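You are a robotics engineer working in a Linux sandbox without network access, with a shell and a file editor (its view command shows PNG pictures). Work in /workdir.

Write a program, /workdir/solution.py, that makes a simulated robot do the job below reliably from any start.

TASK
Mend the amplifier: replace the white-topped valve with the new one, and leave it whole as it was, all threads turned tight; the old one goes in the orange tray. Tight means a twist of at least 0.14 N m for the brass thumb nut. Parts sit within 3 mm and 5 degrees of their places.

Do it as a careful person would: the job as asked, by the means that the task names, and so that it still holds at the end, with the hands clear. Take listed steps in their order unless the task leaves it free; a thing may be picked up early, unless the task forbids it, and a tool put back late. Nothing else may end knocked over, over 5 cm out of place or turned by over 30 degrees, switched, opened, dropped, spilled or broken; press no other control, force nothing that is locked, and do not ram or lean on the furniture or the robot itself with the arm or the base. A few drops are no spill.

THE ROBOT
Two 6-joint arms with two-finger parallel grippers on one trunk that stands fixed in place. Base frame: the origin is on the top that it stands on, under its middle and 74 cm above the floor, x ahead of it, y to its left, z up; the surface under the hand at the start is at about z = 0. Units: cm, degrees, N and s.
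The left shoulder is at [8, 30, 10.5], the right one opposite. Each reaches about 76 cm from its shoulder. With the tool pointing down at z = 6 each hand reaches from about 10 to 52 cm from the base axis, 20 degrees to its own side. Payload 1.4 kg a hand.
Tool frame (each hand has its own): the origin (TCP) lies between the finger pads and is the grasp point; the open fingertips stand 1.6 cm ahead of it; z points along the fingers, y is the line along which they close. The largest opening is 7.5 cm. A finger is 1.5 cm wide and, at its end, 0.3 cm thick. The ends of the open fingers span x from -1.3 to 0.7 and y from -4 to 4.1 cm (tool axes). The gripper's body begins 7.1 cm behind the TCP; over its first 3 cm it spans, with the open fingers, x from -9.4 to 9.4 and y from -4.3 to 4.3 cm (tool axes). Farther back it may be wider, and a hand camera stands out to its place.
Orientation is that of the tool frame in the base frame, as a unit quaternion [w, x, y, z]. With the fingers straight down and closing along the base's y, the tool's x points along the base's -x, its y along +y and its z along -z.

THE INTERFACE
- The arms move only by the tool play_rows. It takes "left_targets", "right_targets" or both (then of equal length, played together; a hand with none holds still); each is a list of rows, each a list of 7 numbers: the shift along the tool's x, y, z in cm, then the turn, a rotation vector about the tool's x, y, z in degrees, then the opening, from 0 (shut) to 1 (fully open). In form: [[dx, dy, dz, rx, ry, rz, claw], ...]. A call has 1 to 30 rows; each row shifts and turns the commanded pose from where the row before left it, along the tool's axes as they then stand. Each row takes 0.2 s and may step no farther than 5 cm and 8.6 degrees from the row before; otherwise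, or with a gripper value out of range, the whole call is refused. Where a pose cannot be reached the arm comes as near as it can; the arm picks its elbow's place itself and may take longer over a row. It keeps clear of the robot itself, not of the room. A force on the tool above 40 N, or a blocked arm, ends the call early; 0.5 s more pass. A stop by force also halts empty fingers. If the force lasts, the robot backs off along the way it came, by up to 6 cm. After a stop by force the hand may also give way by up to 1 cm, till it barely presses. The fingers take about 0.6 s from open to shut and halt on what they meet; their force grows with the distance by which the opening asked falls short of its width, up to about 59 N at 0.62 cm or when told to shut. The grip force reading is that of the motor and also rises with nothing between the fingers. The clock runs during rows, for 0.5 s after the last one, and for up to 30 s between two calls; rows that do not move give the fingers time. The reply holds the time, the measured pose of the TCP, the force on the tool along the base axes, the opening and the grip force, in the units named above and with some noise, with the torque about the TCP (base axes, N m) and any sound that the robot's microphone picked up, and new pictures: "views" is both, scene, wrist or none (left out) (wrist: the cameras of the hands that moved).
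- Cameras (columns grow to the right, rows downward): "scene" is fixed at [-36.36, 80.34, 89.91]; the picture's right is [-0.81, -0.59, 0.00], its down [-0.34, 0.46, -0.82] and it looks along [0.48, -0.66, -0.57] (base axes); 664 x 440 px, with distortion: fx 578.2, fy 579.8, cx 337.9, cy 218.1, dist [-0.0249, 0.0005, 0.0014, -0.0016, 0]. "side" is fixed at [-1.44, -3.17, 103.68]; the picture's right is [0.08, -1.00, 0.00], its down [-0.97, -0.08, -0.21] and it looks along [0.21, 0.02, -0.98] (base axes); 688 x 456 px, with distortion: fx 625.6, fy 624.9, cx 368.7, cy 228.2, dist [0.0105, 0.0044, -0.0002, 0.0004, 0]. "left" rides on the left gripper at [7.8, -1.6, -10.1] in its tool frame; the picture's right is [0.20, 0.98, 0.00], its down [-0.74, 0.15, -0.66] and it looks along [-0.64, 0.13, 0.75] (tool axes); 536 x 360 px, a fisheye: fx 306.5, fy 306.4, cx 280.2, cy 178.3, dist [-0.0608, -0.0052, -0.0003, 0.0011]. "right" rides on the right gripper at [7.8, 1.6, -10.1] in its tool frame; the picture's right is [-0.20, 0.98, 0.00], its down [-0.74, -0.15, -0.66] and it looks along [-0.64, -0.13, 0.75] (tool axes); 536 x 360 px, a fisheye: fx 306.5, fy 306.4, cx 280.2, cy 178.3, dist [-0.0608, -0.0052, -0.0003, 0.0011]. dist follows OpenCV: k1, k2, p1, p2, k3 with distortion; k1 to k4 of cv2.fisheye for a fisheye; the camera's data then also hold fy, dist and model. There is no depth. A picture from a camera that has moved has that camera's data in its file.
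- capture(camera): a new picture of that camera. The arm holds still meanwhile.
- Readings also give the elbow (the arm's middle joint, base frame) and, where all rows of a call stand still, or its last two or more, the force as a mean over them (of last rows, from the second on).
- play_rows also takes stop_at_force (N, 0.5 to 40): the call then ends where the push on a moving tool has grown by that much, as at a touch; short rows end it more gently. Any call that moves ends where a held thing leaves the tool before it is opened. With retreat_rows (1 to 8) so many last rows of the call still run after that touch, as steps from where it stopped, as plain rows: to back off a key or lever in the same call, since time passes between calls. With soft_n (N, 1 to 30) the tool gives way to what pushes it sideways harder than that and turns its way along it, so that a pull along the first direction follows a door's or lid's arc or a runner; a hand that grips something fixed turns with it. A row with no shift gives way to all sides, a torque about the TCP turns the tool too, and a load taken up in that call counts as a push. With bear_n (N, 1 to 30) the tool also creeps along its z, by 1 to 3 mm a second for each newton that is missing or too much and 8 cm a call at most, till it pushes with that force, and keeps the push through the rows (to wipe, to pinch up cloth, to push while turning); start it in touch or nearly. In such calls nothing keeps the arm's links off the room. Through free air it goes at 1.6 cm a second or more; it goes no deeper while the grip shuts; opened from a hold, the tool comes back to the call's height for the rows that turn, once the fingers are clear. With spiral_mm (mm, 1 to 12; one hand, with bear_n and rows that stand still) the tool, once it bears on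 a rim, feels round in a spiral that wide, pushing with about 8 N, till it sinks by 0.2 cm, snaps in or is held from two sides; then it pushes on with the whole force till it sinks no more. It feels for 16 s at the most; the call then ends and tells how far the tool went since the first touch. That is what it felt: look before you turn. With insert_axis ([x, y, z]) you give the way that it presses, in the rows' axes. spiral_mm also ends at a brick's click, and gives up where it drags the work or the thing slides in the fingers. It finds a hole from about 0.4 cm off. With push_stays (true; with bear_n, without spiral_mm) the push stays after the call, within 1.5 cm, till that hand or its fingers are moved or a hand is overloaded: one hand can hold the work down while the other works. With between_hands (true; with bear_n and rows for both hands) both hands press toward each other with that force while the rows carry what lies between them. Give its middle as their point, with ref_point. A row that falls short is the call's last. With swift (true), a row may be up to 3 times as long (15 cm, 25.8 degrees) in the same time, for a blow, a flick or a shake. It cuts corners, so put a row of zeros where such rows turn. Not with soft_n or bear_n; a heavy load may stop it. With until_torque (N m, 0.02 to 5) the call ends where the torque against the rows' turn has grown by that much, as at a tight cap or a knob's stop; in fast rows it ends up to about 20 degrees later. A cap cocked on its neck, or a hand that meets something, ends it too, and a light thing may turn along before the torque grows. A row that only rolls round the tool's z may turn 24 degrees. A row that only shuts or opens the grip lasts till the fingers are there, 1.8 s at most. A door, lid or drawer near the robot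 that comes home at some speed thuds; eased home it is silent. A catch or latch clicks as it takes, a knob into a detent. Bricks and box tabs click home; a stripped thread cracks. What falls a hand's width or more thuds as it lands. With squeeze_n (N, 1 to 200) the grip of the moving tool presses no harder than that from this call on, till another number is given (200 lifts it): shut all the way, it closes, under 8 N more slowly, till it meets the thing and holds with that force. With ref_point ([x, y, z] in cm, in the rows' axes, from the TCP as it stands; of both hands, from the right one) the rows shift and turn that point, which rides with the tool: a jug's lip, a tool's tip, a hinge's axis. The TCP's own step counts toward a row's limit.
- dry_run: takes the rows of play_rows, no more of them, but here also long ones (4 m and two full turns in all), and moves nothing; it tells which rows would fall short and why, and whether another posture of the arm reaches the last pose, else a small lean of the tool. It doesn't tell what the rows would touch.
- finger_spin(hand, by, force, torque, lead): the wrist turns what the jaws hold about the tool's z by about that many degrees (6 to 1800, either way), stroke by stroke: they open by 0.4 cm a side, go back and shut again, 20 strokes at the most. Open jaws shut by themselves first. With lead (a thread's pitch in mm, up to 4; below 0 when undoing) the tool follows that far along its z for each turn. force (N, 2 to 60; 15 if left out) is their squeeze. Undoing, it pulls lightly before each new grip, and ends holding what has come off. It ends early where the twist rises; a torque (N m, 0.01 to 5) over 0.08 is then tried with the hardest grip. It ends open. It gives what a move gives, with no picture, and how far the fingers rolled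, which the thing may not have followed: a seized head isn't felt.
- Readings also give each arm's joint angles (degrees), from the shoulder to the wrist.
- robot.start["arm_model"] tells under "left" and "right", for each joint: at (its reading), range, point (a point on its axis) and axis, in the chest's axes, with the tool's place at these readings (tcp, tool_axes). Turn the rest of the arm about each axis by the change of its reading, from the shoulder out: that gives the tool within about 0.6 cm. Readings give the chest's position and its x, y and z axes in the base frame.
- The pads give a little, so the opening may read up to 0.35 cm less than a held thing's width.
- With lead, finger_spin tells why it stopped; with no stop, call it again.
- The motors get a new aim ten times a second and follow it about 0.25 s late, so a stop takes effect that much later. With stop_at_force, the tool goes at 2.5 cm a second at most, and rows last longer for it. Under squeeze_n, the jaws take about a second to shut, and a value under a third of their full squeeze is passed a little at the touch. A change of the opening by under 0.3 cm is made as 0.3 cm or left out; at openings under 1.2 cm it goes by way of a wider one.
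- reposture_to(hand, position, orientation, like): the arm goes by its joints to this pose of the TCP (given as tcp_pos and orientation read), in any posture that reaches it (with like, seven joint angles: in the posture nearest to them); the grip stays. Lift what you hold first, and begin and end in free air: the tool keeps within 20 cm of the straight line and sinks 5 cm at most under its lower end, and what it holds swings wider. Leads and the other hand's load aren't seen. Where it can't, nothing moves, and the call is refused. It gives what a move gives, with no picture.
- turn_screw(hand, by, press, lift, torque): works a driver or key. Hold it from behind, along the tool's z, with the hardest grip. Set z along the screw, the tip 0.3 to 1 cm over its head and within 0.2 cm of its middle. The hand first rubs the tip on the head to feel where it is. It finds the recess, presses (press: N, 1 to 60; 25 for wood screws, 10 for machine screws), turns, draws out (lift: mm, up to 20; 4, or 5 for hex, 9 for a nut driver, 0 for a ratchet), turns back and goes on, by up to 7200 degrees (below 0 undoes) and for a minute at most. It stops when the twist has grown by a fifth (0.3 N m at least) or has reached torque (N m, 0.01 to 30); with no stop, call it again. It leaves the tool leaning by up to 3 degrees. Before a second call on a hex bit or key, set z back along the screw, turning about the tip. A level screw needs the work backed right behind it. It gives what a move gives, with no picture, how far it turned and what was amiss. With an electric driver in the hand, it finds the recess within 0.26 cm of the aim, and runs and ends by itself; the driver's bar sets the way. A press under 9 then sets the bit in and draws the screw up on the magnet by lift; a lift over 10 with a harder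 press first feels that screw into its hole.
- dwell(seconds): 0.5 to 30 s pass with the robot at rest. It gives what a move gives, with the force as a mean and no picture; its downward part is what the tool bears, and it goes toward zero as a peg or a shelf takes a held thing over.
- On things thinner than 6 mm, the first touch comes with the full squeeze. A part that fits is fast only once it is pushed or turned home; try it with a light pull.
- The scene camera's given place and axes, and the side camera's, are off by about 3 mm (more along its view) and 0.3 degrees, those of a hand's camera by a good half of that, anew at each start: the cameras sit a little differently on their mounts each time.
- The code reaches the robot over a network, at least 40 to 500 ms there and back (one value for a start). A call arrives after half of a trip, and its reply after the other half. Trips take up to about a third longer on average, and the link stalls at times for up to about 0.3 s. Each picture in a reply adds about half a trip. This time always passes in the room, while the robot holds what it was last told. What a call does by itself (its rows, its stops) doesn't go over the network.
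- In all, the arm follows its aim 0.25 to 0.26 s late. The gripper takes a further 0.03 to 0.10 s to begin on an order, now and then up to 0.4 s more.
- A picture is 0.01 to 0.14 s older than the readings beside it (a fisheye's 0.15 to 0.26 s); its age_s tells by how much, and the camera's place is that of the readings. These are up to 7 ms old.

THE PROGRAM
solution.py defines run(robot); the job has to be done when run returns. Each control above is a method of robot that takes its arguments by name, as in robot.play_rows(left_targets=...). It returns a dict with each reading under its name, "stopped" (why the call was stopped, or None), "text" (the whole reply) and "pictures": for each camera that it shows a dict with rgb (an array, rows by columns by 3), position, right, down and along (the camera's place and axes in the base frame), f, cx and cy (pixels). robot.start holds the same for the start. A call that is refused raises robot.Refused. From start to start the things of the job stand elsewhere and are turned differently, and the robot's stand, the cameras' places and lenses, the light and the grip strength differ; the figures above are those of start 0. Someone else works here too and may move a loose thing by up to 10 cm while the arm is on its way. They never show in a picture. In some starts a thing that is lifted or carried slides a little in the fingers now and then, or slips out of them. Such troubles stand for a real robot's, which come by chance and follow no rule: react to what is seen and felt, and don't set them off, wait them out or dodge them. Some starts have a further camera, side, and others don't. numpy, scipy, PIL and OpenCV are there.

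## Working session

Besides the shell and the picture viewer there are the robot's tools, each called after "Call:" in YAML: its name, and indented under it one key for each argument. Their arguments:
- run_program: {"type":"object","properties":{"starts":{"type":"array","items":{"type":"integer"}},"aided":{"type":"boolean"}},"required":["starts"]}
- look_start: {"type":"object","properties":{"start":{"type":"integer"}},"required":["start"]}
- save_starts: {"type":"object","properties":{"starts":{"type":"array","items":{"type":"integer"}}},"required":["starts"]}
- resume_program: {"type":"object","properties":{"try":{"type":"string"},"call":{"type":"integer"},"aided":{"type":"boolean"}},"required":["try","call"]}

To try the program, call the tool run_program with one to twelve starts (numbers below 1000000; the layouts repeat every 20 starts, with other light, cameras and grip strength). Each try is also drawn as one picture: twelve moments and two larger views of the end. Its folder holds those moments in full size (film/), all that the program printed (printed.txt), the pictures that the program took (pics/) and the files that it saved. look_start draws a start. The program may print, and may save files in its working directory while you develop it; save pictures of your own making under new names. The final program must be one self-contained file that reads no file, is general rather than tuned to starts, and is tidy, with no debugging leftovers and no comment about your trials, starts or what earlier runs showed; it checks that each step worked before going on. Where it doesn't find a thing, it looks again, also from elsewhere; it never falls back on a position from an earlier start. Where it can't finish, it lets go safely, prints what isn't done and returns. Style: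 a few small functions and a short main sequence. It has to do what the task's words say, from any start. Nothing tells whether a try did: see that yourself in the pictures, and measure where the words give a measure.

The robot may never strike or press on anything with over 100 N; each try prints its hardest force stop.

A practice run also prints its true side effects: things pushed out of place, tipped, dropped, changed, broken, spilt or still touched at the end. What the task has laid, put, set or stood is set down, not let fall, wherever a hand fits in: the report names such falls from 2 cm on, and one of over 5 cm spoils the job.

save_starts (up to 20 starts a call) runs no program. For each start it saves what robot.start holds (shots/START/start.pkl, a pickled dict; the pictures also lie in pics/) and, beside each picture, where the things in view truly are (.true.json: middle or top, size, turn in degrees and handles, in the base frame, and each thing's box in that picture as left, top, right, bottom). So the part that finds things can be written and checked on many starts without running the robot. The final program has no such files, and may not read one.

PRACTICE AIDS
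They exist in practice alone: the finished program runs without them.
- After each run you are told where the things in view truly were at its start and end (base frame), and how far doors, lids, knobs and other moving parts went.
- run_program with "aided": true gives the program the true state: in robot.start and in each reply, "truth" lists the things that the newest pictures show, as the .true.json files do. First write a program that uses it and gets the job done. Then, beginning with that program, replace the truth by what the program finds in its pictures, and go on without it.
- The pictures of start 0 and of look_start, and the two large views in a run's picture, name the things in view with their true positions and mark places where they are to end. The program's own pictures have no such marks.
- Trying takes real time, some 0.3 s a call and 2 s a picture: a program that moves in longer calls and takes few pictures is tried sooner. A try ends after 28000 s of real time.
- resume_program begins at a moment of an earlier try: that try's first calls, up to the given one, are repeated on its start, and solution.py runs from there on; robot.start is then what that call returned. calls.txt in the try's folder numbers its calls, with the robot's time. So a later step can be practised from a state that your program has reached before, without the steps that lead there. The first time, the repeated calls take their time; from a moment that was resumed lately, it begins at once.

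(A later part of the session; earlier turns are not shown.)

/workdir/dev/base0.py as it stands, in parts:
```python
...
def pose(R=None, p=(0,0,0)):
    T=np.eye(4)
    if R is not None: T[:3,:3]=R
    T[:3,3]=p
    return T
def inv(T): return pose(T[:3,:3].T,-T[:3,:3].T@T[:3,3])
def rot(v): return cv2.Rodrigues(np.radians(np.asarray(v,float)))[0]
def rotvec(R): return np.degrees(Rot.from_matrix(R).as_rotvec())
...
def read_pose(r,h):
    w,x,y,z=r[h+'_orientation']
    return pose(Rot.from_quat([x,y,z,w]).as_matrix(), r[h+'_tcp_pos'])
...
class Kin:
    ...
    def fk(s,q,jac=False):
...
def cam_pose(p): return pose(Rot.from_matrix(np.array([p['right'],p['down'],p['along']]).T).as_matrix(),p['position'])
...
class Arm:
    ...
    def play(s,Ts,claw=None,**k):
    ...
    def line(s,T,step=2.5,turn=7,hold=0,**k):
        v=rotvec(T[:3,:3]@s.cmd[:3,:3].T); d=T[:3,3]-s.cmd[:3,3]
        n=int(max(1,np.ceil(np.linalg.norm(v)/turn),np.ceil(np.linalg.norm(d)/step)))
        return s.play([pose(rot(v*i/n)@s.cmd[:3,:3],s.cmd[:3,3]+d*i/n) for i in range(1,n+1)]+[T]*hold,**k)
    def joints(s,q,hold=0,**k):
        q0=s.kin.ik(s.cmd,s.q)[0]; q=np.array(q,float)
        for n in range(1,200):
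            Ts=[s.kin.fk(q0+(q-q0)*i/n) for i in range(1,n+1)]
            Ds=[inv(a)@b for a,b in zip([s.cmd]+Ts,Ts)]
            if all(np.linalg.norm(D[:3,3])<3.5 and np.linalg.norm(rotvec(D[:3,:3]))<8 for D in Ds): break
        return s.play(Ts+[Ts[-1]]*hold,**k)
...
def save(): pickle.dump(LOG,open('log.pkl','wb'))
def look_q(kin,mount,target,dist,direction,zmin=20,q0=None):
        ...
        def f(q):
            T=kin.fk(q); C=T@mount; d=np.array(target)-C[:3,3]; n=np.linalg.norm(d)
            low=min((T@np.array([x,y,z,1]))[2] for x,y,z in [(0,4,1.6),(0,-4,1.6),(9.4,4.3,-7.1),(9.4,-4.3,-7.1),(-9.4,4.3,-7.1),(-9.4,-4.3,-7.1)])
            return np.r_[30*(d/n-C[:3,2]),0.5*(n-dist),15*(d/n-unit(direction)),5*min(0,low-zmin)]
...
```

Call:
run_program:
  starts: [0,13]
  aided: true

```text
start 0: the program ran to its end; ended at 131 s after 37 calls; force stops 0; side effects: none; picture: runs/003_start0/film.png
truly, at the start (base frame, cm): valve amplifier middle [23.2, -0.9, 8.0], turned -94.0 degrees; valve guard middle [20.0, -0.7, 14.1], turned -94.0 degrees; valve middle [20.4, 4.3, 8.8], turned -94.0 degrees; valve middle [19.4, -23.1, 1.5], turned -98.0 degrees; valve middle [19.6, -5.7, 8.8], turned -94.0 degrees; brass thumb nut middle [20.7, 9.0, 15.5], turned -94.0 degrees; brass thumb nut middle [19.2, -10.3, 15.5], turned -94.0 degrees; white-topped valve middle [20.0, -0.7, 8.8], turned -94.0 degrees; orange tray top [32.7, 20.0, 0.4], turned -90.0 degrees; microphone grille middle [32.7, 37.0, 2.4], turned -90.0 degrees; valve holder middle [31.7, -22.0, 1.7], turned 90.0 degrees; orange tray middle [32.7, 20.0, 1.4], turned -90.0 degrees; blue microphone sleeve middle [32.7, 45.0, 3.3], turned -90.0 degrees; orange rubber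 damper middle [24.7, 38.0, 0.4], turned -90.0 degrees; yellow foam liner middle [24.7, 45.0, 1.5], turned -90.0 degrees; microphone capsule middle [17.7, 38.0, 1.1], turned -90.0 degrees
truly, at the end (base frame, cm): valve amplifier middle [20.2, -0.4, 8.0], turned -98.0 degrees; valve guard middle [17.1, 0.1, 14.1], turned -98.0 degrees; valve middle [17.8, 5.0, 8.8], turned -98.0 degrees; valve middle [19.4, -23.1, 1.5], turned -98.0 degrees; valve middle [16.3, -4.8, 8.8], turned -98.0 degrees; brass thumb nut middle [18.5, 9.7, 15.5], turned -104.0 degrees; brass thumb nut middle [15.6, -9.5, 15.5], turned -98.0 degrees; white-topped valve middle [17.1, 0.1, 8.8], turned -98.0 degrees; orange tray top [32.7, 20.0, 0.4], turned -90.0 degrees; valve holder middle [31.7, -22.0, 1.7], turned 90.0 degrees; microphone grille middle [32.7, 37.0, 2.4], turned -90.0 degrees; orange tray middle [32.7, 20.0, 1.4], turned -90.0 degrees; blue microphone sleeve middle [32.7, 45.0, 3.3], turned -90.0 degrees; orange rubber damper middle [24.7, 38.0, 0.4], turned -90.0 degrees; yellow foam liner middle [24.7, 45.0, 1.5], turned -90.0 degrees; microphone capsule middle [17.7, 38.0, 1.1], turned -90.0 degrees
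truly, parts that move: valve amplifier volume knob turns from -135 (shut) to 135 (open) degrees: 0 at the start, 0 to 0 on the way, 0 at the end
}
{'stopped': None, 'text': 'every row is in reach', 'every row is in reach': '', 'truth': [{'name': 'valve amplifier', 'centre': [20.2, -0.4, 8.0], 'size': [23.0, 14.0, 16.0], 'yaw': -98.0, 'tilt': 0, 'foot_top_z': [0.0, 16.0]}, {'name': 'valve guard', 'centre': [17.1, 0.1, 14.1], 'size': [22.0, 5.2, 1.4], 'yaw': -98.0, 'tilt': 0, 'foot_top_z': [13.4, 14.8]}, {'name': 'valve', 'centre': [17.8, 5.0, 8.8], 'size': [3.0, 3.0, 9.6], 'yaw': -98.0, 'tilt': 0, 'foot_top_z': [4.0, 13.6]}, {'name': 'valve', 'centre': [19.4, -23.1, 1.5], 'size': [3.0, 3.0, 9.6], 'yaw': -98.0, 'tilt': 91, 'foot_top_z': [-0.3, 3.3]}, {'name': 'valve', 'centre': [16.3, -4.8, 8.8], 'size': [3.0, 3.0, 9.6], 'yaw': -98.0, 'tilt': 0, 'foot_top_z': [4.0, 13.6]}, {'name': 'brass thumb nut', 'centre': [18.5, 9.7, 15.5], 'size': [2.1, 2.1, 1.5], 'yaw': -104.0, 'tilt': 0, 'foot_top_z': [14.8, 16.3]}, {'name': 'brass thumb nut', 'centre': [15.6, -9.5, 15.5], 'size': [2.1, 2.1, 1.5], 'yaw': -98.0, 'tilt': 0, 'foot_top_z': [14.8, 16.3]}, {'name': 'white-topped valve', 'centre': [17.1, 0.1, 8.8], 'size': [3.0, 3.0, 9.6], 'yaw': -98.0, 'tilt': 0, 'foot_top_z': [4.0, 13.6]}, {'name': 'orange tray', 'top': [32.7, 20.0, 0.4], 'size': [7.6, 11.6], 'yaw': -90.0}, {'name': 'valve holder', 'centre': [31.7, -22.0, 1.7], 'size': [6.8, 6.8, 3.4], 'yaw': 90.0, 'tilt': 0, 'foot_top_z': [0.0, 3.4]}, {'name': 'microphone grille', 'centre': [32.7, 37.0, 2.4], 'size': [4.2, 4.2, 4.7], 'yaw': -90.0, 'tilt': 0, 'foot_top_z': [0.0, 4.7]}, {'name': 'orange tray', 'centre': [32.7, 20.0, 1.4], 'size': [8.5, 12.5, 2.8], 'yaw': -90.0, 'tilt': 0, 'foot_top_z': [0.0, 2.8]}, {'name': 'blue microphone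 sleeve', 'centre': [32.7, 45.0, 3.3], 'size': [4.2, 4.2, 6.6], 'yaw': -90.0, 'tilt': 0, 'foot_top_z': [0.0, 6.6]}, {'name': 'orange rubber damper', 'centre': [24.7, 38.0, 0.4], 'size': [3.8, 3.8, 0.8], 'yaw': -90.0, 'tilt': 0, 'foot_top_z': [0.0, 0.8]}, {'name': 'yellow foam liner', 'centre': [24.7, 45.0, 1.5], 'size': [3.2, 3.2, 2.9], 'yaw': -90.0, 'tilt': 0, 'foot_top_z': [0.0, 2.9]}, {'name': 'microphone capsule', 'centre': [17.7, 38.0, 1.1], 'size': [2.5, 2.5, 2.2], 'yaw': -90.0, 'tilt': 0, 'foot_top_z': [0.0, 2.2]}], 'pictures': {}}
 right t 129.3 cmd [ 29.79 -30.    16.52] err [ 0.07 -0.01  0.13] [-0.24 -0.55  0.11] q [ 0.1 -0.4 95.  81.8 90.2  0. ] F [-1.1, -0.5, 0.4] w 7.5
 right t 130.7 cmd [ 30.29 -30.    16.52] err [-0.28 -0.02 -0.13] [-0.24  0.25  0.11] q [ 0.1  0.6 94.7 81.9 90.2  0. ] F [-4.6, -0.5, -3.9] w 7.5
[]

start 13: the program ran to its end; ended at 113 s after 35 calls; force stops 0; side effects: none; picture: runs/003_start13/film.png
truly, at the start (base frame, cm): valve amplifier middle [31.5, -3.6, 8.0], turned -79.0 degrees; valve guard middle [28.3, -4.2, 14.1], turned -79.0 degrees; valve middle [27.4, 0.7, 8.8], turned -79.0 degrees; valve middle [46.7, -7.9, 1.5], turned 26.0 degrees; valve middle [29.3, -9.1, 8.8], turned -79.0 degrees; brass thumb nut middle [26.5, 5.3, 15.5], turned -79.0 degrees; brass thumb nut middle [30.2, -13.7, 15.5], turned -79.0 degrees; white-topped valve middle [28.3, -4.2, 8.8], turned -79.0 degrees; orange tray top [42.7, 20.0, 0.4], turned -90.0 degrees; microphone grille middle [42.7, 37.0, 2.4], turned -90.0 degrees; valve holder middle [41.7, -22.0, 1.7], turned 90.0 degrees; orange tray middle [42.7, 20.0, 1.4], turned -90.0 degrees; orange rubber damper middle [34.7, 38.0, 0.4], turned -90.0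 degrees; blue microphone sleeve middle [42.7, 45.0, 3.3], turned -90.0 degrees; microphone capsule middle [27.7, 38.0, 1.1], turned -90.0 degrees; yellow foam liner middle [34.7, 45.0, 1.5], turned -90.0 degrees
truly, at the end (base frame, cm): valve amplifier middle [30.7, -4.1, 8.0], turned -74.0 degrees; valve guard middle [27.7, -5.0, 14.1], turned -74.0 degrees; valve middle [26.3, -0.2, 8.8], turned -74.0 degrees; valve middle [46.7, -7.9, 1.5], turned 26.0 degrees; valve middle [29.0, -9.8, 8.8], turned -74.0 degrees; brass thumb nut middle [25.0, 4.3, 15.6], turned -74.0 degrees; brass thumb nut middle [30.3, -14.3, 15.5], turned -74.0 degrees; white-topped valve middle [27.6, -5.0, 8.8], turned -74.0 degrees; orange tray top [42.7, 20.0, 0.4], turned -90.0 degrees; valve holder middle [41.7, -22.0, 1.7], turned 90.0 degrees; valve amplifier volume knob middle [25.7, -14.7, 2.7], turned to -0.0 degrees (shut -135.0, open 135.0); microphone grille middle [42.7, 37.0, 2.4], turned -90.0 degrees; microphone capsule middle [27.7, 38.0, 1.1], turned -90.0 degrees; orange rubber damper middle [34.7, 38.0, 0.4], turned -90.0 degrees; yellow foam liner middle [34.7, 45.0, 1.5], turned -90.0 degrees; orange tray middle [42.7, 20.0, 1.4], turned -90.0 degrees
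truly, parts that move: valve amplifier volume knob turns from -135 (shut) to 135 (open) degrees: 0 at the start, 0 to 0 on the way, -0 at the end
'truth': [{'name': 'valve amplifier', 'centre': [30.7, -4.1, 8.0], 'size': [23.0, 14.0, 16.0], 'yaw': -74.0, 'tilt': 0, 'foot_top_z': [0.0, 16.0]}, {'name': 'valve guard', 'centre': [27.7, -5.0, 14.1], 'size': [22.0, 5.2, 1.4], 'yaw': -74.0, 'tilt': 0, 'foot_top_z': [13.4, 14.8]}, {'name': 'valve', 'centre': [26.3, -0.2, 8.8], 'size': [3.0, 3.0, 9.6], 'yaw': -74.0, 'tilt': 0, 'foot_top_z': [4.0, 13.6]}, {'name': 'valve', 'centre': [46.7, -7.9, 1.5], 'size': [3.0, 3.0, 9.6], 'yaw': 26.0, 'tilt': 91, 'foot_top_z': [-0.3, 3.3]}, {'name': 'valve', 'centre': [29.0, -9.8, 8.8], 'size': [3.0, 3.0, 9.6], 'yaw': -74.0, 'tilt': 0, 'foot_top_z': [4.0, 13.6]}, {'name': 'brass thumb nut', 'centre': [25.0, 4.3, 15.6], 'size': [2.1, 2.1, 1.5], 'yaw': -74.0, 'tilt': 0, 'foot_top_z': [14.8, 16.3]}, {'name': 'brass thumb nut', 'centre': [30.3, -14.3, 15.5], 'size': [2.1, 2.1, 1.5], 'yaw': -74.0, 'tilt': 0, 'foot_top_z': [14.8, 16.3]}, {'name': 'white-topped valve', 'centre': [27.6, -5.0, 8.8], 'size': [3.0, 3.0, 9.6], 'yaw': -74.0, 'tilt': 0, 'foot_top_z': [4.0, 13.6]}, {'name': 'orange tray', 'top': [42.7, 20.0, 0.4], 'size': [7.6, 11.6], 'yaw': -90.0}, {'name': 'valve holder', 'centre': [41.7, -22.0, 1.7], 'size': [6.8, 6.8, 3.4], 'yaw': 90.0, 'tilt': 0, 'foot_top_z': [0.0, 3.4]}, {'name': 'valve amplifier volume knob', 'centre': [25.7, -14.7, 2.7], 'handles': [[25.4, -14.8, 2.7]], 'moves': 'turns', 'axis': [0.96, 0.27, 0.0], 'pivot': [26.4, -14.5, 2.7], 'now': -0.0, 'shut_open': [-135.0, 135.0]}, {'name': 'microphone grille', 'centre': [42.7, 37.0, 2.4], 'size': [4.2, 4.2, 4.7], 'yaw': -90.0, 'tilt': 0, 'foot_top_z': [0.0, 4.7]}, {'name': 'microphone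 capsule', 'centre': [27.7, 38.0, 1.1], 'size': [2.5, 2.5, 2.2], 'yaw': -90.0, 'tilt': 0, 'foot_top_z': [0.0, 2.2]}, {'name': 'orange rubber damper', 'centre': [34.7, 38.0, 0.4], 'size': [3.8, 3.8, 0.8], 'yaw': -90.0, 'tilt': 0, 'foot_top_z': [0.0, 0.8]}, {'name': 'yellow foam liner', 'centre': [34.7, 45.0, 1.5], 'size': [3.2, 3.2, 2.9], 'yaw': -90.0, 'tilt': 0, 'foot_top_z': [0.0, 2.9]}, {'name': 'orange tray', 'centre': [42.7, 20.0, 1.4], 'size': [8.5, 12.5, 2.8], 'yaw': -90.0, 'tilt': 0, 'foot_top_z': [0.0, 2.8]}], 'pictures': {}}
 right t 111.1 cmd [ 29.79 -30.    16.51] err [ 0.18 -0.03  0.21] [ 0.24 -0.89 -0.21] q [-0.3 -0.4 94.8 81.7 89.7  0. ] F [-1.3, 0.4, 0.5] w 7.48
 right t 112.5 cmd [ 30.29 -30.    16.51] err [-0.14  0.02 -0.13] [ 0.35 -0.09 -0.1 ] q [-0.2  0.7 94.6 81.6 89.7 -0.1] F [-0.9, -0.9, -1.9] w 7.48
[]
```

```bash
cd /workdir; cat > dev/mont.py <<'E'
import sys,cv2,numpy as np,glob
def mont(ims,cols,scale=1,out='/workdir/v/z.png',labels=None):
    h=max(i.shape[0] for i in ims);w=max(i.shape[1] for i in ims)
    rows=(len(ims)+cols-1)//cols
    H,W=int(h*scale),int(w*scale)
    M=np.zeros((rows*H,cols*W,3),np.uint8)
    for k,i in enumerate(ims):
        i=cv2.resize(i,(int(i.shape[1]*scale),int(i.shape[0]*scale)),interpolation=cv2.INTER_CUBIC if scale>1 else cv2.INTER_AREA)
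        if labels: cv2.putText(i,str(labels[k]),(3,14),0,.5,(0,255,255),1)
        M[k//cols*H:k//cols*H+i.shape[0],k%cols*W:k%cols*W+i.shape[1]]=i
    cv2.imwrite(out,M)
if __name__=='__main__':
    fs=sys.argv[3:]; mont([cv2.imread(f) for f in fs],int(sys.argv[1]),float(sys.argv[2]),labels=[f.split('/')[-1][:-4] for f in fs])
E
python3 dev/mont.py 4 0.9 $(ls runs/003_start13/pics/*_right.png | sed -n 2,9p) $(ls runs/003_start0/pics/*_left.png | sed -n 2,5p); cut -c1-330 runs/003_start0/printed.txt | sed -n 17,23p
```

```text
0.75 5.61 0.1
0.5 3.81 0.0
0.4 3.0 0.2
0.28 2.1 0.0
0 0.0 45.3
1 7.5 0.0
{'stopped': None, 'text': 'right hand would fall short: row 1 (row 1: joint 6 at its end (1 is at the shoulder); short by 0.1 cm and 42.0 degrees; no clear posture reaches the last pose from here)', 'right hand would fall short': 'row 1 (row 1: joint 6 at its end (1 is at the shoulder); short by 0.1 cm and 42.0 degrees; no clear
```

View /workdir/v/z.png

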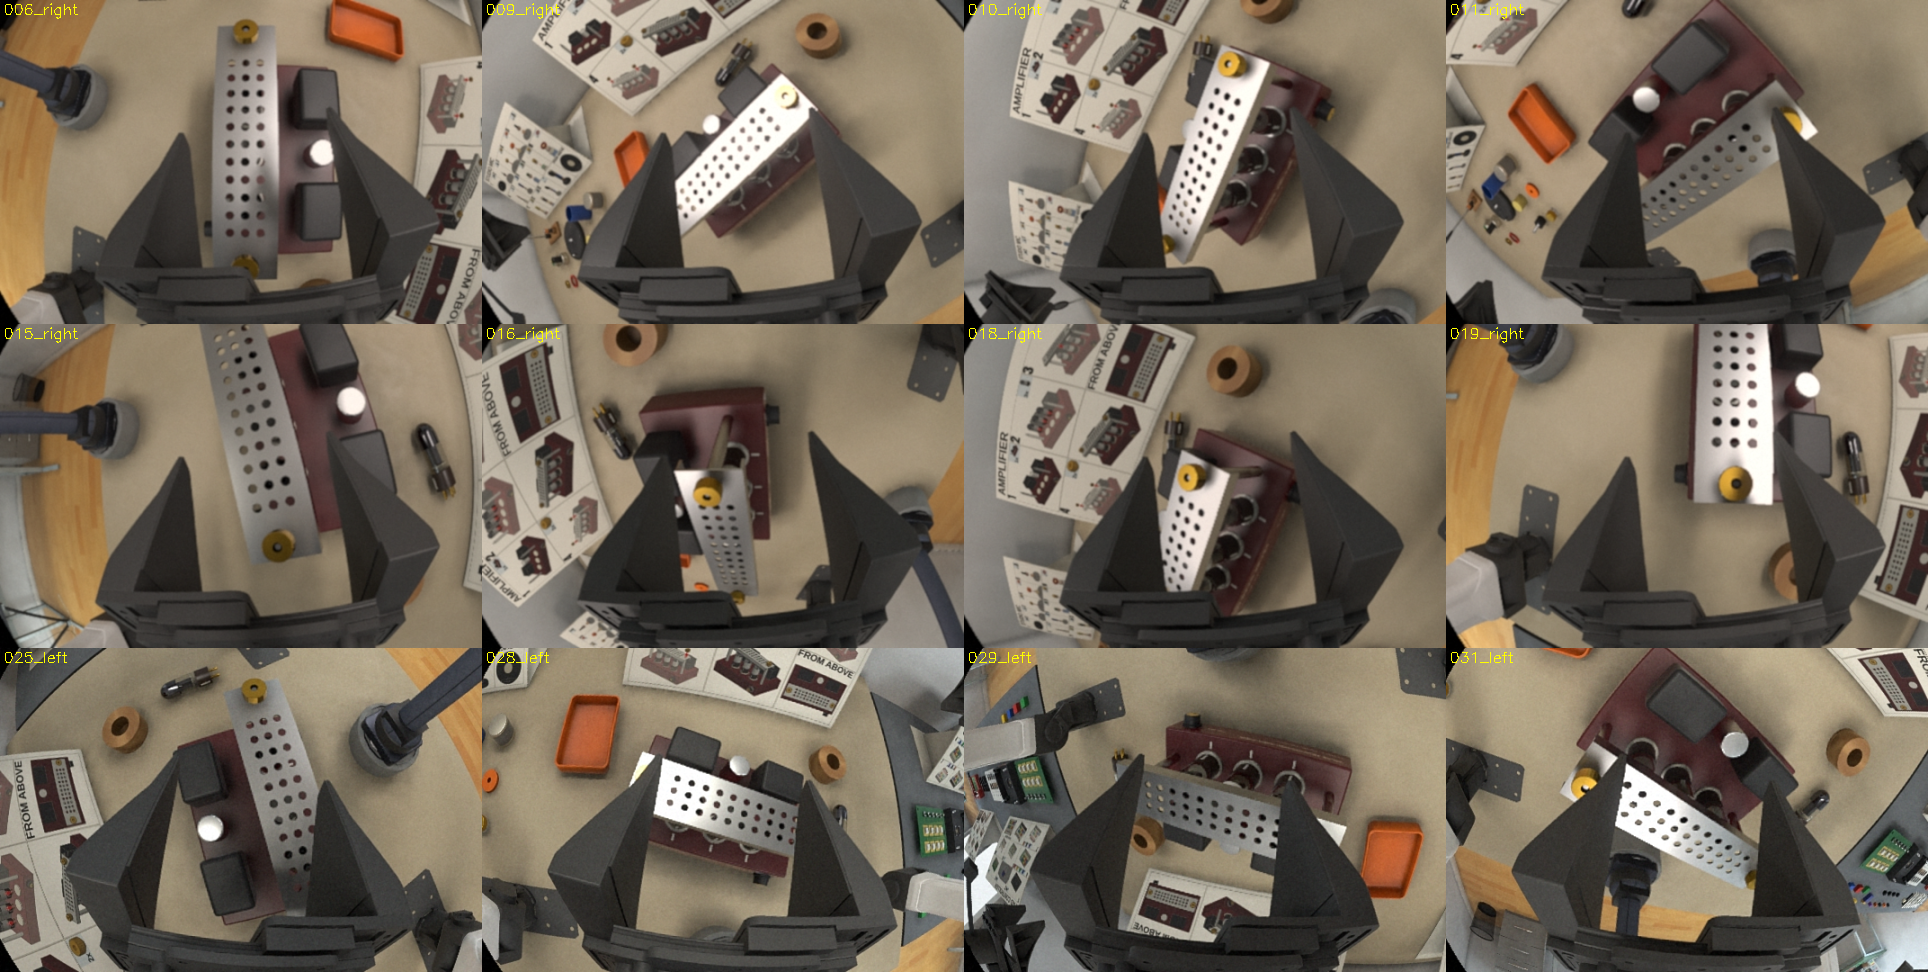

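```bash
cd /workdir/dev; cat > vis0.py <<'E'
from base0 import *
from scipy.ndimage import map_coordinates
from mont import mont
class Cam:
    def __init__(s,p):
        s.rgb=np.asarray(p['rgb']); s.T=cam_pose(p); s.f=np.array([p['f'],p.get('fy',p['f'])]); s.c=np.array([p['cx'],p['cy']]); s.d=np.array(p['dist']); s.fish=p['model']=='fisheye'
    def proj(s,P,T=None):
        T=s.T if T is None else T
        Q=(np.asarray(P,float)-T[:3,3])@T[:3,:3]
        if s.fish:
            r=np.hypot(Q[...,0],Q[...,1])+1e-9; t=np.arctan2(r,Q[...,2]); t2=t*t
            xy=Q[...,:2]*(t*(1+t2*(s.d[0]+t2*(s.d[1]+t2*(s.d[2]+t2*s.d[3]))))/r)[...,None]
        else:
            x,y=Q[...,0]/Q[...,2],Q[...,1]/Q[...,2]; r=x*x+y*y; k=1+r*(s.d[0]+r*(s.d[1]+r*s.d[4]))
            xy=np.stack([x*k+2*s.d[2]*x*y+s.d[3]*(r+2*x*x),y*k+s.d[2]*(r+2*y*y)+2*s.d[3]*x*y],-1)
        return xy*s.f+s.c
    def ray(s,uv,T=None):
        T=s.T if T is None else T
        K=np.array([[s.f[0],0,s.c[0]],[0,s.f[1],s.c[1]],[0,0,1]]); u=np.asarray(uv,float).reshape(-1,1,2)
        xy=(cv2.fisheye.undistortPoints(u,K,s.d) if s.fish else cv2.undistortPoints(u,K,s.d))[:,0]
        d=np.c_[xy,np.ones(len(xy))]; return d/np.linalg.norm(d,axis=1)[:,None]@T[:3,:3].T
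    def plane(s,uv,z,T=None):
        T=s.T if T is None else T
        d=s.ray(uv,T); return T[:3,3]+d*((z-T[2,3])/d[:,2])[:,None]
def samp(im,uv): return map_coordinates(im,[uv[...,1],uv[...,0]],order=1,cval=0)
def tf(T,P): return np.asarray(P,float)@T[:3,:3].T+T[:3,3]
def delta(x): return pose(rot(x[3:6]),x[:3])
HOLES=np.array([[1.4*i,1.2*j,14.8] for i in range(-5,6) for j in (-1,0,1)])
def amp_truth(tr):
    g=[t for t in tr if t['name']=='valve amplifier'][0]; yaw=g['yaw']
    n=[np.array(t['centre']) for t in tr if t['name']=='brass thumb nut' and abs(t['centre'][2]-15.5)<.15]
    if len(n)==2:
        d=n[0]-n[1]; y=np.degrees(np.arctan2(d[1],d[0])); yaw=yaw+np.clip((y-yaw+90)%180-90,-.5,.5)
    return pose(rot([0,0,yaw]),[*g['centre'][:2],0])@pose(p=(0,-3.2,0))
E
cat > /tmp/a.py <<'E'
import sys; sys.path.insert(0,'/workdir/dev')
from vis0 import *
ims=[]
for run in ('003_start0','003_start13'):
  L=pickle.load(open(f'/workdir/runs/{run}/log.pkl','rb'))
  for i,(n,k,r,h,c) in enumerate(L):
    if h not in r['pictures'] or r[h+'_gripper_width']<7.3 or abs(r[h+'_tcp_pos'][1])>28: continue
    cam=Cam(r['pictures'][h]); A=amp_truth(r['truth']); Tr=read_pose(r,h); M=inv(Tr)@cam.T
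    g=np.log(cv2.cvtColor(cam.rgb,cv2.COLOR_RGB2GRAY).astype(np.float32)+20); g=cv2.GaussianBlur(g,(0,0),1.2)
    ring=np.array([[.5*np.cos(a),.5*np.sin(a),0] for a in np.arange(6)*np.pi/3]+[[0,0,0]])
    P=tf(A,HOLES[:,None]+ring); ext=tf(A,np.array([[1.4*i,1.2*j,14.8] for i in (-6,6) for j in (-1,0,1)])[:,None]+ring)
    def score(uv):
        v=samp(g,uv); return np.clip(v[...,:6].min(-1)-v[...,6],0,.4)
    best=(-9,)
    sh=np.stack(np.meshgrid(np.arange(-30,31,2),np.arange(-30,31,2)),-1).reshape(-1,1,1,2)
    for a in range(-8,9,2):
      for dz in (-.7,0,.7):
        T=cam.T@delta([0,0,dz,0,0,a]); uv=cam.proj(P,T); s=score(uv+sh).sum(-1)-score(cam.proj(ext,T)+sh).sum(-1); j=s.argmax()
        if s[j]>best[0]: best=(s[j],uv[:,6]+sh[j,0])
    obs=best[1]; ok=np.ones(33,bool)
    for it in range(3):
        f=lambda x:np.r_[(cam.proj(tf(A,HOLES),Tr@delta(x)@M)-obs)[ok].ravel(),x*.02]
        x=least_squares(f,np.zeros(6),loss='soft_l1',f_scale=.5).x
        uv=cam.proj(P,Tr@delta(x)@M)
        if it==2: break
        s2=np.stack(np.meshgrid(np.arange(-3,3.1,.2),np.arange(-3,3.1,.2)),-1).reshape(-1,1,1,2)
        inner=uv[:,6:]+(uv[:,:6]-uv[:,6:])*.4
        v=samp(g,uv+s2); s=v[...,:6].mean(-1)-samp(g,inner+s2).mean(-1); obs=uv[:,6]+s2[s.argmax(0),0,0]; ok=score(uv+s2).max(0)>.15
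    D=Tr@delta(x)
    print(run[-2:],h[0],ok.sum(),'rms %.2f'%np.sqrt(np.mean(f(x)**2)),'tool',x,'base',D[:3,3]-Tr[:3,3],rotvec(D[:3,:3]@Tr[:3,:3].T),'q',np.round(np.array(r[h+'_joint angles'])[J]).astype(int))
E
python3 /tmp/a.py
```

```text
t0 r 25 rms 0.19 tool [-1.03 -0.97 -0.96  2.08  0.62  2.87] base [-1.42  0.95  0.07] [ 3.45 -0.57 -0.85] q [ 87   1  94  82 130 -95]
t0 r 32 rms 0.17 tool [-0.82 -1.24 -1.15  0.94 -0.12  3.1 ] base [-1.66  0.87  0.09] [ 3.    0.98 -0.71] q [107 -19 112  83 150 -84]
t0 r 30 rms 0.19 tool [ 0.93  0.36  0.01 -1.21 -3.13 -0.9 ] base [-0.97 -0.06  0.22] [ 2.35 -2.48 -0.64] q [52 -8 93 87 65 31]
t0 r 23 rms 0.82 tool [-1.41 -0.98 -0.83  2.67  4.71  0.53] base [-1.19  1.26  0.79] [ 1.29 -5.21 -0.89] q [  58    0   84   86   94 -105]
t0 r 29 rms 0.80 tool [  1.96  -1.75   0.52 -11.36  -7.73  -8.78] base [-2.02  1.33  1.16] [ -3.86 -15.84  -0.02] q [ 29  -8 110  74  47 109]
t0 r 31 rms 0.41 tool [-1.74  0.48 -0.36  4.75 -0.58  0.82] base [-1.27  1.31  0.22] [ 2.79 -3.93 -0.59] q [ 62 -19 103  85  98 -56]
t0 r 32 rms 0.22 tool [ 0.67 -0.09  0.26 -1.02 -2.11 -2.88] base [-0.65  0.3   0.11] [ 0.16 -3.69 -0.42] q [  6 -25 124  82  32  32]
t0 r 26 rms 0.43 tool [-0.39 -1.15 -1.57  0.26  1.2   1.26] base [-1.48  1.04  0.82] [ 1.19 -1.11 -0.67] q [  88  -20  120   77  131 -103]
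t0 l 27 rms 0.20 tool [-0.76  0.77 -1.45  1.22  1.09 -0.35] base [0.34 1.74 0.35] [-1.4   0.35  0.86] q [37  1 97 73 45 86]
t0 l 28 rms 0.13 tool [-0.96 -0.73  0.75  1.59 -2.79 -0.4 ] base [ 0.23  0.45 -1.32] [1.01 2.91 0.99] q [106 -14 108  84 150 -79]
t0 l 26 rms 0.43 tool [ 0.15 -0.28 -0.    0.71  1.65 -1.71] base [-0.24 -0.17  0.13] [0.38 2.27 0.92] q [54 -5 90 86 67 31]
t0 l 31 rms 0.29 tool [-0.5  -0.42  0.29 -0.27 -0.75 -1.16] base [-0.55  0.23 -0.4 ] [-0.63  0.75  1.  ] q [  60    3   82   86   94 -104]
t0 l 33 rms 0.30 tool [ 0.2   0.32 -0.29  0.41  1.18  0.26] base [-0.25  0.11  0.39] [-1.23 -0.19  0.23] q [ 32 -10 111  69  48 115]
t0 l 31 rms 0.26 tool [-0.18 -0.6   0.42  1.71 -1.15 -1.17] base [-0.53  0.04 -0.53] [-0.52  2.12  0.92] q [ 62 -15 100  86  97 -53]
t0 l 31 rms 0.25 tool [ 0.16 -0.44 -0.31  1.39  1.12 -0.87] base [0.11 0.   0.55] [-1.67  1.02  0.33] q [ 11 -28 126  75  33  42]
t0 l 20 rms 0.46 tool [-0.62 -0.44  0.38  2.04 -2.04  0.45] base [-0.18  0.53 -0.64] [2.   1.77 1.18] q [ 88 -14 116  79 131 -98]
13 r 30 rms 0.42 tool [-0.24 -0.02 -0.34 -0.18 -0.58  3.25] base [ 0.12 -0.39  0.07] [-0.94  1.97 -2.48] q [21  2 97 72 44 89]
13 r 31 rms 0.13 tool [ 0.08  0.49  0.15 -0.9   0.24  2.3 ] base [ 0.02 -0.48 -0.19] [ 1.21  0.08 -2.16] q [ 81 -13 102  83 140 -77]
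13 r 33 rms 0.17 tool [ 0.2   0.53  0.13 -0.15  1.    2.66] base [-0.1  -0.51 -0.24] [ 1.43 -0.88 -2.3 ] q [ 83  -6 105  84 140 -45]
13 r 20 rms 0.50 tool [-1.03 -0.43 -0.07  1.36  2.09  3.38] base [-0.82  0.77 -0.03] [ 1.14 -2.22 -3.37] q [  44    6   79   85   95 -116]
13 r 28 rms 0.35 tool [-0.26 -0.22 -0.14 -2.09 -0.33  1.44] base [-0.18 -0.32 -0.04] [-0.59 -0.68 -2.39] q [15  4 98 81 47 98]
13 r 21 rms 0.22 tool [ 0.48  0.44 -0.13 -0.44  0.45  3.42] base [-0.27 -0.6   0.06] [-0.15  0.46 -3.44] q [ 36  -8  95  86  92 -74]
13 r 19 rms 0.16 tool [ 0.32  0.5   0.08 -0.29  0.84  2.55] base [-0.14 -0.57 -0.1 ] [ 1.25 -0.85 -2.23] q [ 73 -16 117  78 139 -52]
13 r 21 rms 0.16 tool [-0.03  0.13 -0.29  0.38 -0.61  3.27] base [ 0.18 -0.15  0.22] [-1.27  2.07 -2.3 ] q [  7   1 103  84  50  67]
13 l 24 rms 0.20 tool [ 0.17  0.49  0.13 -0.3  -0.73  1.65] base [ 0.23 -0.48 -0.  ] [ 0.78  0.8  -1.44] q [  74   15   78   77  129 -108]
13 l 29 rms 0.26 tool [-0.18  0.6   0.63 -1.83 -1.27  2.14] base [-0.28  0.01 -0.84] [ 1.47 -2.19 -1.62] q [31  8 78 85 42 53]
13 l 33 rms 0.19 tool [-0.3   0.58  0.25 -1.71 -0.16  1.53] base [ 0.33  0.28 -0.55] [ 1.21 -1.35 -1.42] q [42 10 76 86 59 30]
13 l 27 rms 0.20 tool [-0.31  0.52 -0.06  0.9   2.66  2.08] base [-0.19 -0.57  0.11] [ 1.82 -2.61 -1.44] q [  51   18   63   86   93 -115]
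13 l 29 rms 0.20 tool [-0.13  0.7   0.68  1.43 -3.11  3.01] base [-0.84 -0.16 -0.49] [ 2.07 -3.69 -1.7 ] q [ 29  12  89  73  48 111]
13 l 26 rms 0.36 tool [-0.21  0.32 -0.02 -2.12  2.12  1.82] base [ 0.23 -0.31  0.06] [ 1.46 -2.82 -1.48] q [ 49   4  83  86  92 -61]
13 l 19 rms 0.18 tool [-0.18  0.69 -0.17 -1.37  1.18  1.88] base [ 0.22 -0.61  0.34] [ 1.64 -1.42 -1.46] q [ 78   2 101  79 139 -47]
13 l 26 rms 0.52 tool [-0.29  0.51  0.57 -0.87 -1.09  2.1 ] base [-0.44  0.17 -0.67] [ 0.54 -1.39 -2.03] q [24 15 87 87 50 68]
```

```bash
cd /workdir/dev; cat > e1.py <<'E'
def run(robot):
    R=Arm(robot,'right'); L=Arm(robot,'left')
    try:
        for A in (R,L):
            A.mount=inv(read_pose(robot.start,A.h))@cam_pose(robot.start['pictures'][A.h])
            A.line(pose(p=(-8,0,2))@A.cmd)
            A.joints([0,-10,80,80,90,0])
        L.joints([30,-20,80,30,90,0]); R.joints([30,-20,80,30,90,0])
        for roll in (90,0,-90):
            R.joints([52,-22,100,14,90,roll])
            T=R.cmd; tg=(T@[0,0,-8,1])[:3]
            if roll==90:
                q,c=look_q(L.kin,L.mount@pose(rot([10,0,0])),tg,26,(0.79,-0.62,0),25); print(q,c,tg,L.kin.fk(q)[:3,3])
            L.joints(q,hold=2,views='wrist')
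        R.joints([20,-10,80,70,90,0])
        rng=np.random.default_rng(0)
        A=R; q0=np.array([10,5,92,80,90,0.])
        A.joints(q0)
        for amp,per in ((0,1),(1,1),(2,1),(1,2),(1.5,2)):
            E=[]
            for i in range(5):
                q=q0+rng.uniform(-1.5,1.5,6)
                qs=[q]+[q+np.array([.5,.7,1,.8,.6,.7])*amp*(1-k/8)*(-1)**k for k in range(6) for j in range(per)]+[q]
                A.play([A.kin.fk(x) for x in qs]); E.append(A.q-q)
            print(amp,per,np.mean(E,0),np.std(E,0))
    finally: save()
E
cat base0.py e1.py > ../solution.py
```

```text
(no output)
```

Call:
run_program:
  starts: [13]

```text
start 13: the program crashed; ended at 56 s after 25 calls; force stops 0; side effects: none; picture: runs/004_start13/film.png
truly, at the start (base frame, cm): valve amplifier middle [31.5, -3.6, 8.0], turned -79.0 degrees; valve guard middle [28.3, -4.2, 14.1], turned -79.0 degrees; valve middle [27.4, 0.7, 8.8], turned -79.0 degrees; valve middle [46.7, -7.9, 1.5], turned 26.0 degrees; valve middle [29.3, -9.1, 8.8], turned -79.0 degrees; brass thumb nut middle [26.5, 5.3, 15.5], turned -79.0 degrees; brass thumb nut middle [30.2, -13.7, 15.5], turned -79.0 degrees; white-topped valve middle [28.3, -4.2, 8.8], turned -79.0 degrees; orange tray top [42.7, 20.0, 0.4], turned -90.0 degrees; microphone grille middle [42.7, 37.0, 2.4], turned -90.0 degrees; valve holder middle [41.7, -22.0, 1.7], turned 90.0 degrees; orange tray middle [42.7, 20.0, 1.4], turned -90.0 degrees; orange rubber damper middle [34.7, 38.0, 0.4], turned -90.0 degrees; blue microphone sleeve middle [42.7, 45.0, 3.3], turned -90.0 degrees; microphone capsule middle [27.7, 38.0, 1.1], turned -90.0 degrees; yellow foam liner middle [34.7, 45.0, 1.5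], turned -90.0 degrees
truly, at the end (base frame, cm): valve amplifier middle [31.5, -3.6, 8.0], turned -79.0 degrees; valve guard middle [28.3, -4.2, 14.1], turned -79.0 degrees; valve middle [27.4, 0.7, 8.8], turned -79.0 degrees; valve middle [46.7, -7.9, 1.5], turned 26.0 degrees; valve middle [29.3, -9.1, 8.8], turned -79.0 degrees; brass thumb nut middle [26.5, 5.3, 15.5], turned -79.0 degrees; brass thumb nut middle [30.2, -13.7, 15.5], turned -79.0 degrees; white-topped valve middle [28.3, -4.2, 8.8], turned -79.0 degrees; orange tray top [42.7, 20.0, 0.4], turned -90.0 degrees; valve holder middle [41.7, -22.0, 1.7], turned 90.0 degrees; valve amplifier volume knob middle [25.6, -13.7, 2.7], turned to 0.0 degrees (shut -135.0, open 135.0); yellow drum pad middle [14.0, -55.0, 0.8], turned -87.0 degrees; amplifier leaflet middle [63.0, -3.8, 13.3], turned -91.0 degrees; green circuit board middle [29.0, -62.0, 2.9], turned -90.0 degrees; green drum pad middle [7.5, -55.0, 0.8], turned -89.0 degrees
truly, parts that move: valve amplifier volume knob turns from -135 (shut) to 135 (open) degrees: 0 at the start, 0 to 0 on the way, 0 at the end
[ 74.14 -28.02  70.96  63.69  98.95  51.7 ] 2.1582253163962873e-28 [21.52 -2.99 45.39] [11.89  6.26 46.23]
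0 1 [-0.03 -0.06 -0.2   0.24 -0.25 -0.07] [0.2  0.42 0.44 0.43 0.31 0.46]
1 1 [ 0.07 -0.06  0.    0.22 -0.04  0.1 ] [0.09 0.28 0.06 0.14 0.1  0.11]
Traceback (most recent call last):
  File "solution.py", line 126, in run
    A.play([A.kin.fk(x) for x in qs]); E.append(A.q-q)
    ~~~~~~^^^^^^^^^^^^^^^^^^^^^^^^^^^
  File "solution.py", line 73, in play
    s.call('play_rows',**{s.h+'_targets':rows},**kk)
    ~~~~~~^^^^^^^^^^^^^^^^^^^^^^^^^^^^^^^^^^^^^^^^^^
  File "solution.py", line 63, in call
    s.r=getattr(s.robot,name)(**k); LOG.append((name,k,s.r,s.h,s.cmd.copy())); return s.r
        ~~~~~~~~~~~~~~~~~~~~~^^^^^
Refused: row 3 steps farther than a row can; nothing moved
```

```bash
cd /workdir; cat > /tmp/a.py <<'E'
import sys; sys.path.insert(0,'/workdir/dev')
from vis0 import *
L=pickle.load(open(f'/workdir/runs/004_start13/log.pkl','rb'))
ims=[]
for n,k,r,h,c in L:
    if 'left' in r['pictures']:
        ims.append(r['pictures']['left']['rgb'][:,:,::-1])
L=pickle.load(open(f'/workdir/runs/003_start13/log.pkl','rb'))
F=[r['pictures']['right']['rgb'][:,:,::-1] for n,k,r,h,c in L if 'right' in r['pictures']][-6:]
g=lambda i:(255*(i/255.)**.6).astype(np.uint8)
mont([g(i) for i in ims+[F[2],F[4],F[5]]],3,1.2)
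E
python3 /tmp/a.py
```

```text
(no output)
```

View /workdir/v/z.png

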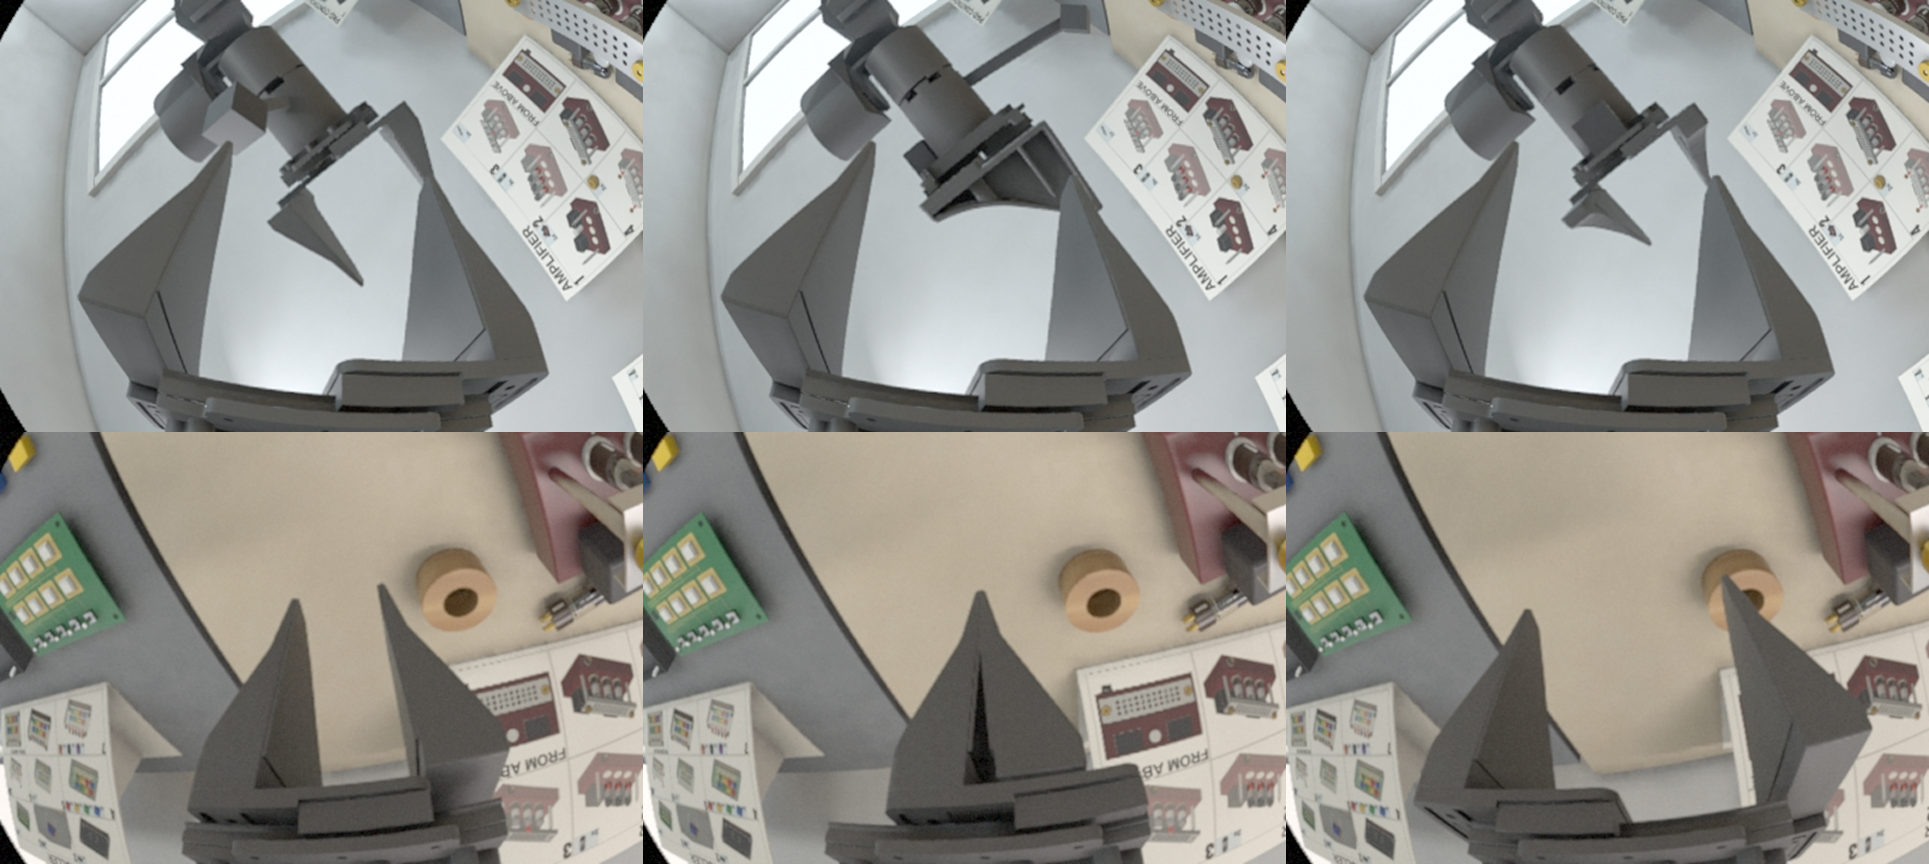

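```bash
cd /workdir; cat >> dev/vis0.py <<'E'
def rect(cam,O,U,V,ur,vr,s=30,T=None,grid=1,gamma=.6):
    u=np.arange(ur[0],ur[1],1/s);v=np.arange(vr[0],vr[1],1/s)
    P=np.array(O)+u[None,:,None]*np.array(U)+v[:,None,None]*np.array(V)
    uv=cam.proj(P,T).astype(np.float32)
    im=cv2.remap(np.ascontiguousarray(cam.rgb[:,:,::-1]),uv[...,0],uv[...,1],cv2.INTER_CUBIC)
    im=(255*(im/255.)**gamma).astype(np.uint8)
    if grid:
      for a in np.arange(np.ceil(ur[0]),ur[1],grid):
        for b in np.arange(np.ceil(vr[0]),vr[1],grid):
            cv2.circle(im,(int(round((a-ur[0])*s)),int(round((b-vr[0])*s))),1+(a%5==0 and b%5==0),(0,255,0),-1)
        if a%2==0: cv2.putText(im,'%g'%a,(int((a-ur[0])*s)-6,12),0,.4,(255,0,0),1)
      for b in np.arange(np.ceil(vr[0]),vr[1],grid):
        if b%2==0: cv2.putText(im,'%g'%b,(2,int((b-vr[0])*s)+4),0,.4,(255,0,0),1)
    return im
E
cat > /tmp/a.py <<'E'
import sys; sys.path.insert(0,'/workdir/dev')
from vis0 import *
L=pickle.load(open(f'/workdir/runs/004_start13/log.pkl','rb'))
ims=[]
rs=[r for n,k,r,h,c in L if 'left' in r['pictures']]
r=rs[1]; cam=Cam(r['pictures']['left']); T=read_pose(r,'right'); c=tf(inv(T),cam.T[:3,3]); print(c)
for y in (0,np.sign(c[1])*4.5): ims.append(rect(cam,tf(T,[0,y,0]),T[:3,0],T[:3,2],(-14,11),(-22,4),24))
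r=rs[0]; cam=Cam(r['pictures']['left']); T=read_pose(r,'right'); c=tf(inv(T),cam.T[:3,3]); print(c)
ims.append(rect(cam,tf(T,[-1,0,0]),T[:3,1],T[:3,2],(-12,12),(-22,4),24))
mont(ims,3)
L=pickle.load(open(f'/workdir/runs/003_start13/log.pkl','rb'))
r=[r for n,k,r,h,c in L if 'right' in r['pictures']][-1]
cam=Cam(r['pictures']['right']); T=read_pose(r,'right'); M=inv(T)@cam.T
for uv in [(1528-1286,610-432),(1538-1286,628-432),(1556-1286,792-432),(1464-1286,788-432)]:
    d=cam.ray(np.array(uv)/1.2,M)[0]; print(M[:3,3]+d*(-3.75-M[1,3])/d[1])
E
python3 /tmp/a.py
```

```text
[-3.55 30.12 -7.7 ]
[25.28 -0.13 -6.94]
[ 0.42 -3.75  1.71]
[-0.69 -3.75  1.91]
[-4.9  -3.75 -3.57]
[ 1.02 -3.75 -6.5 ]
```

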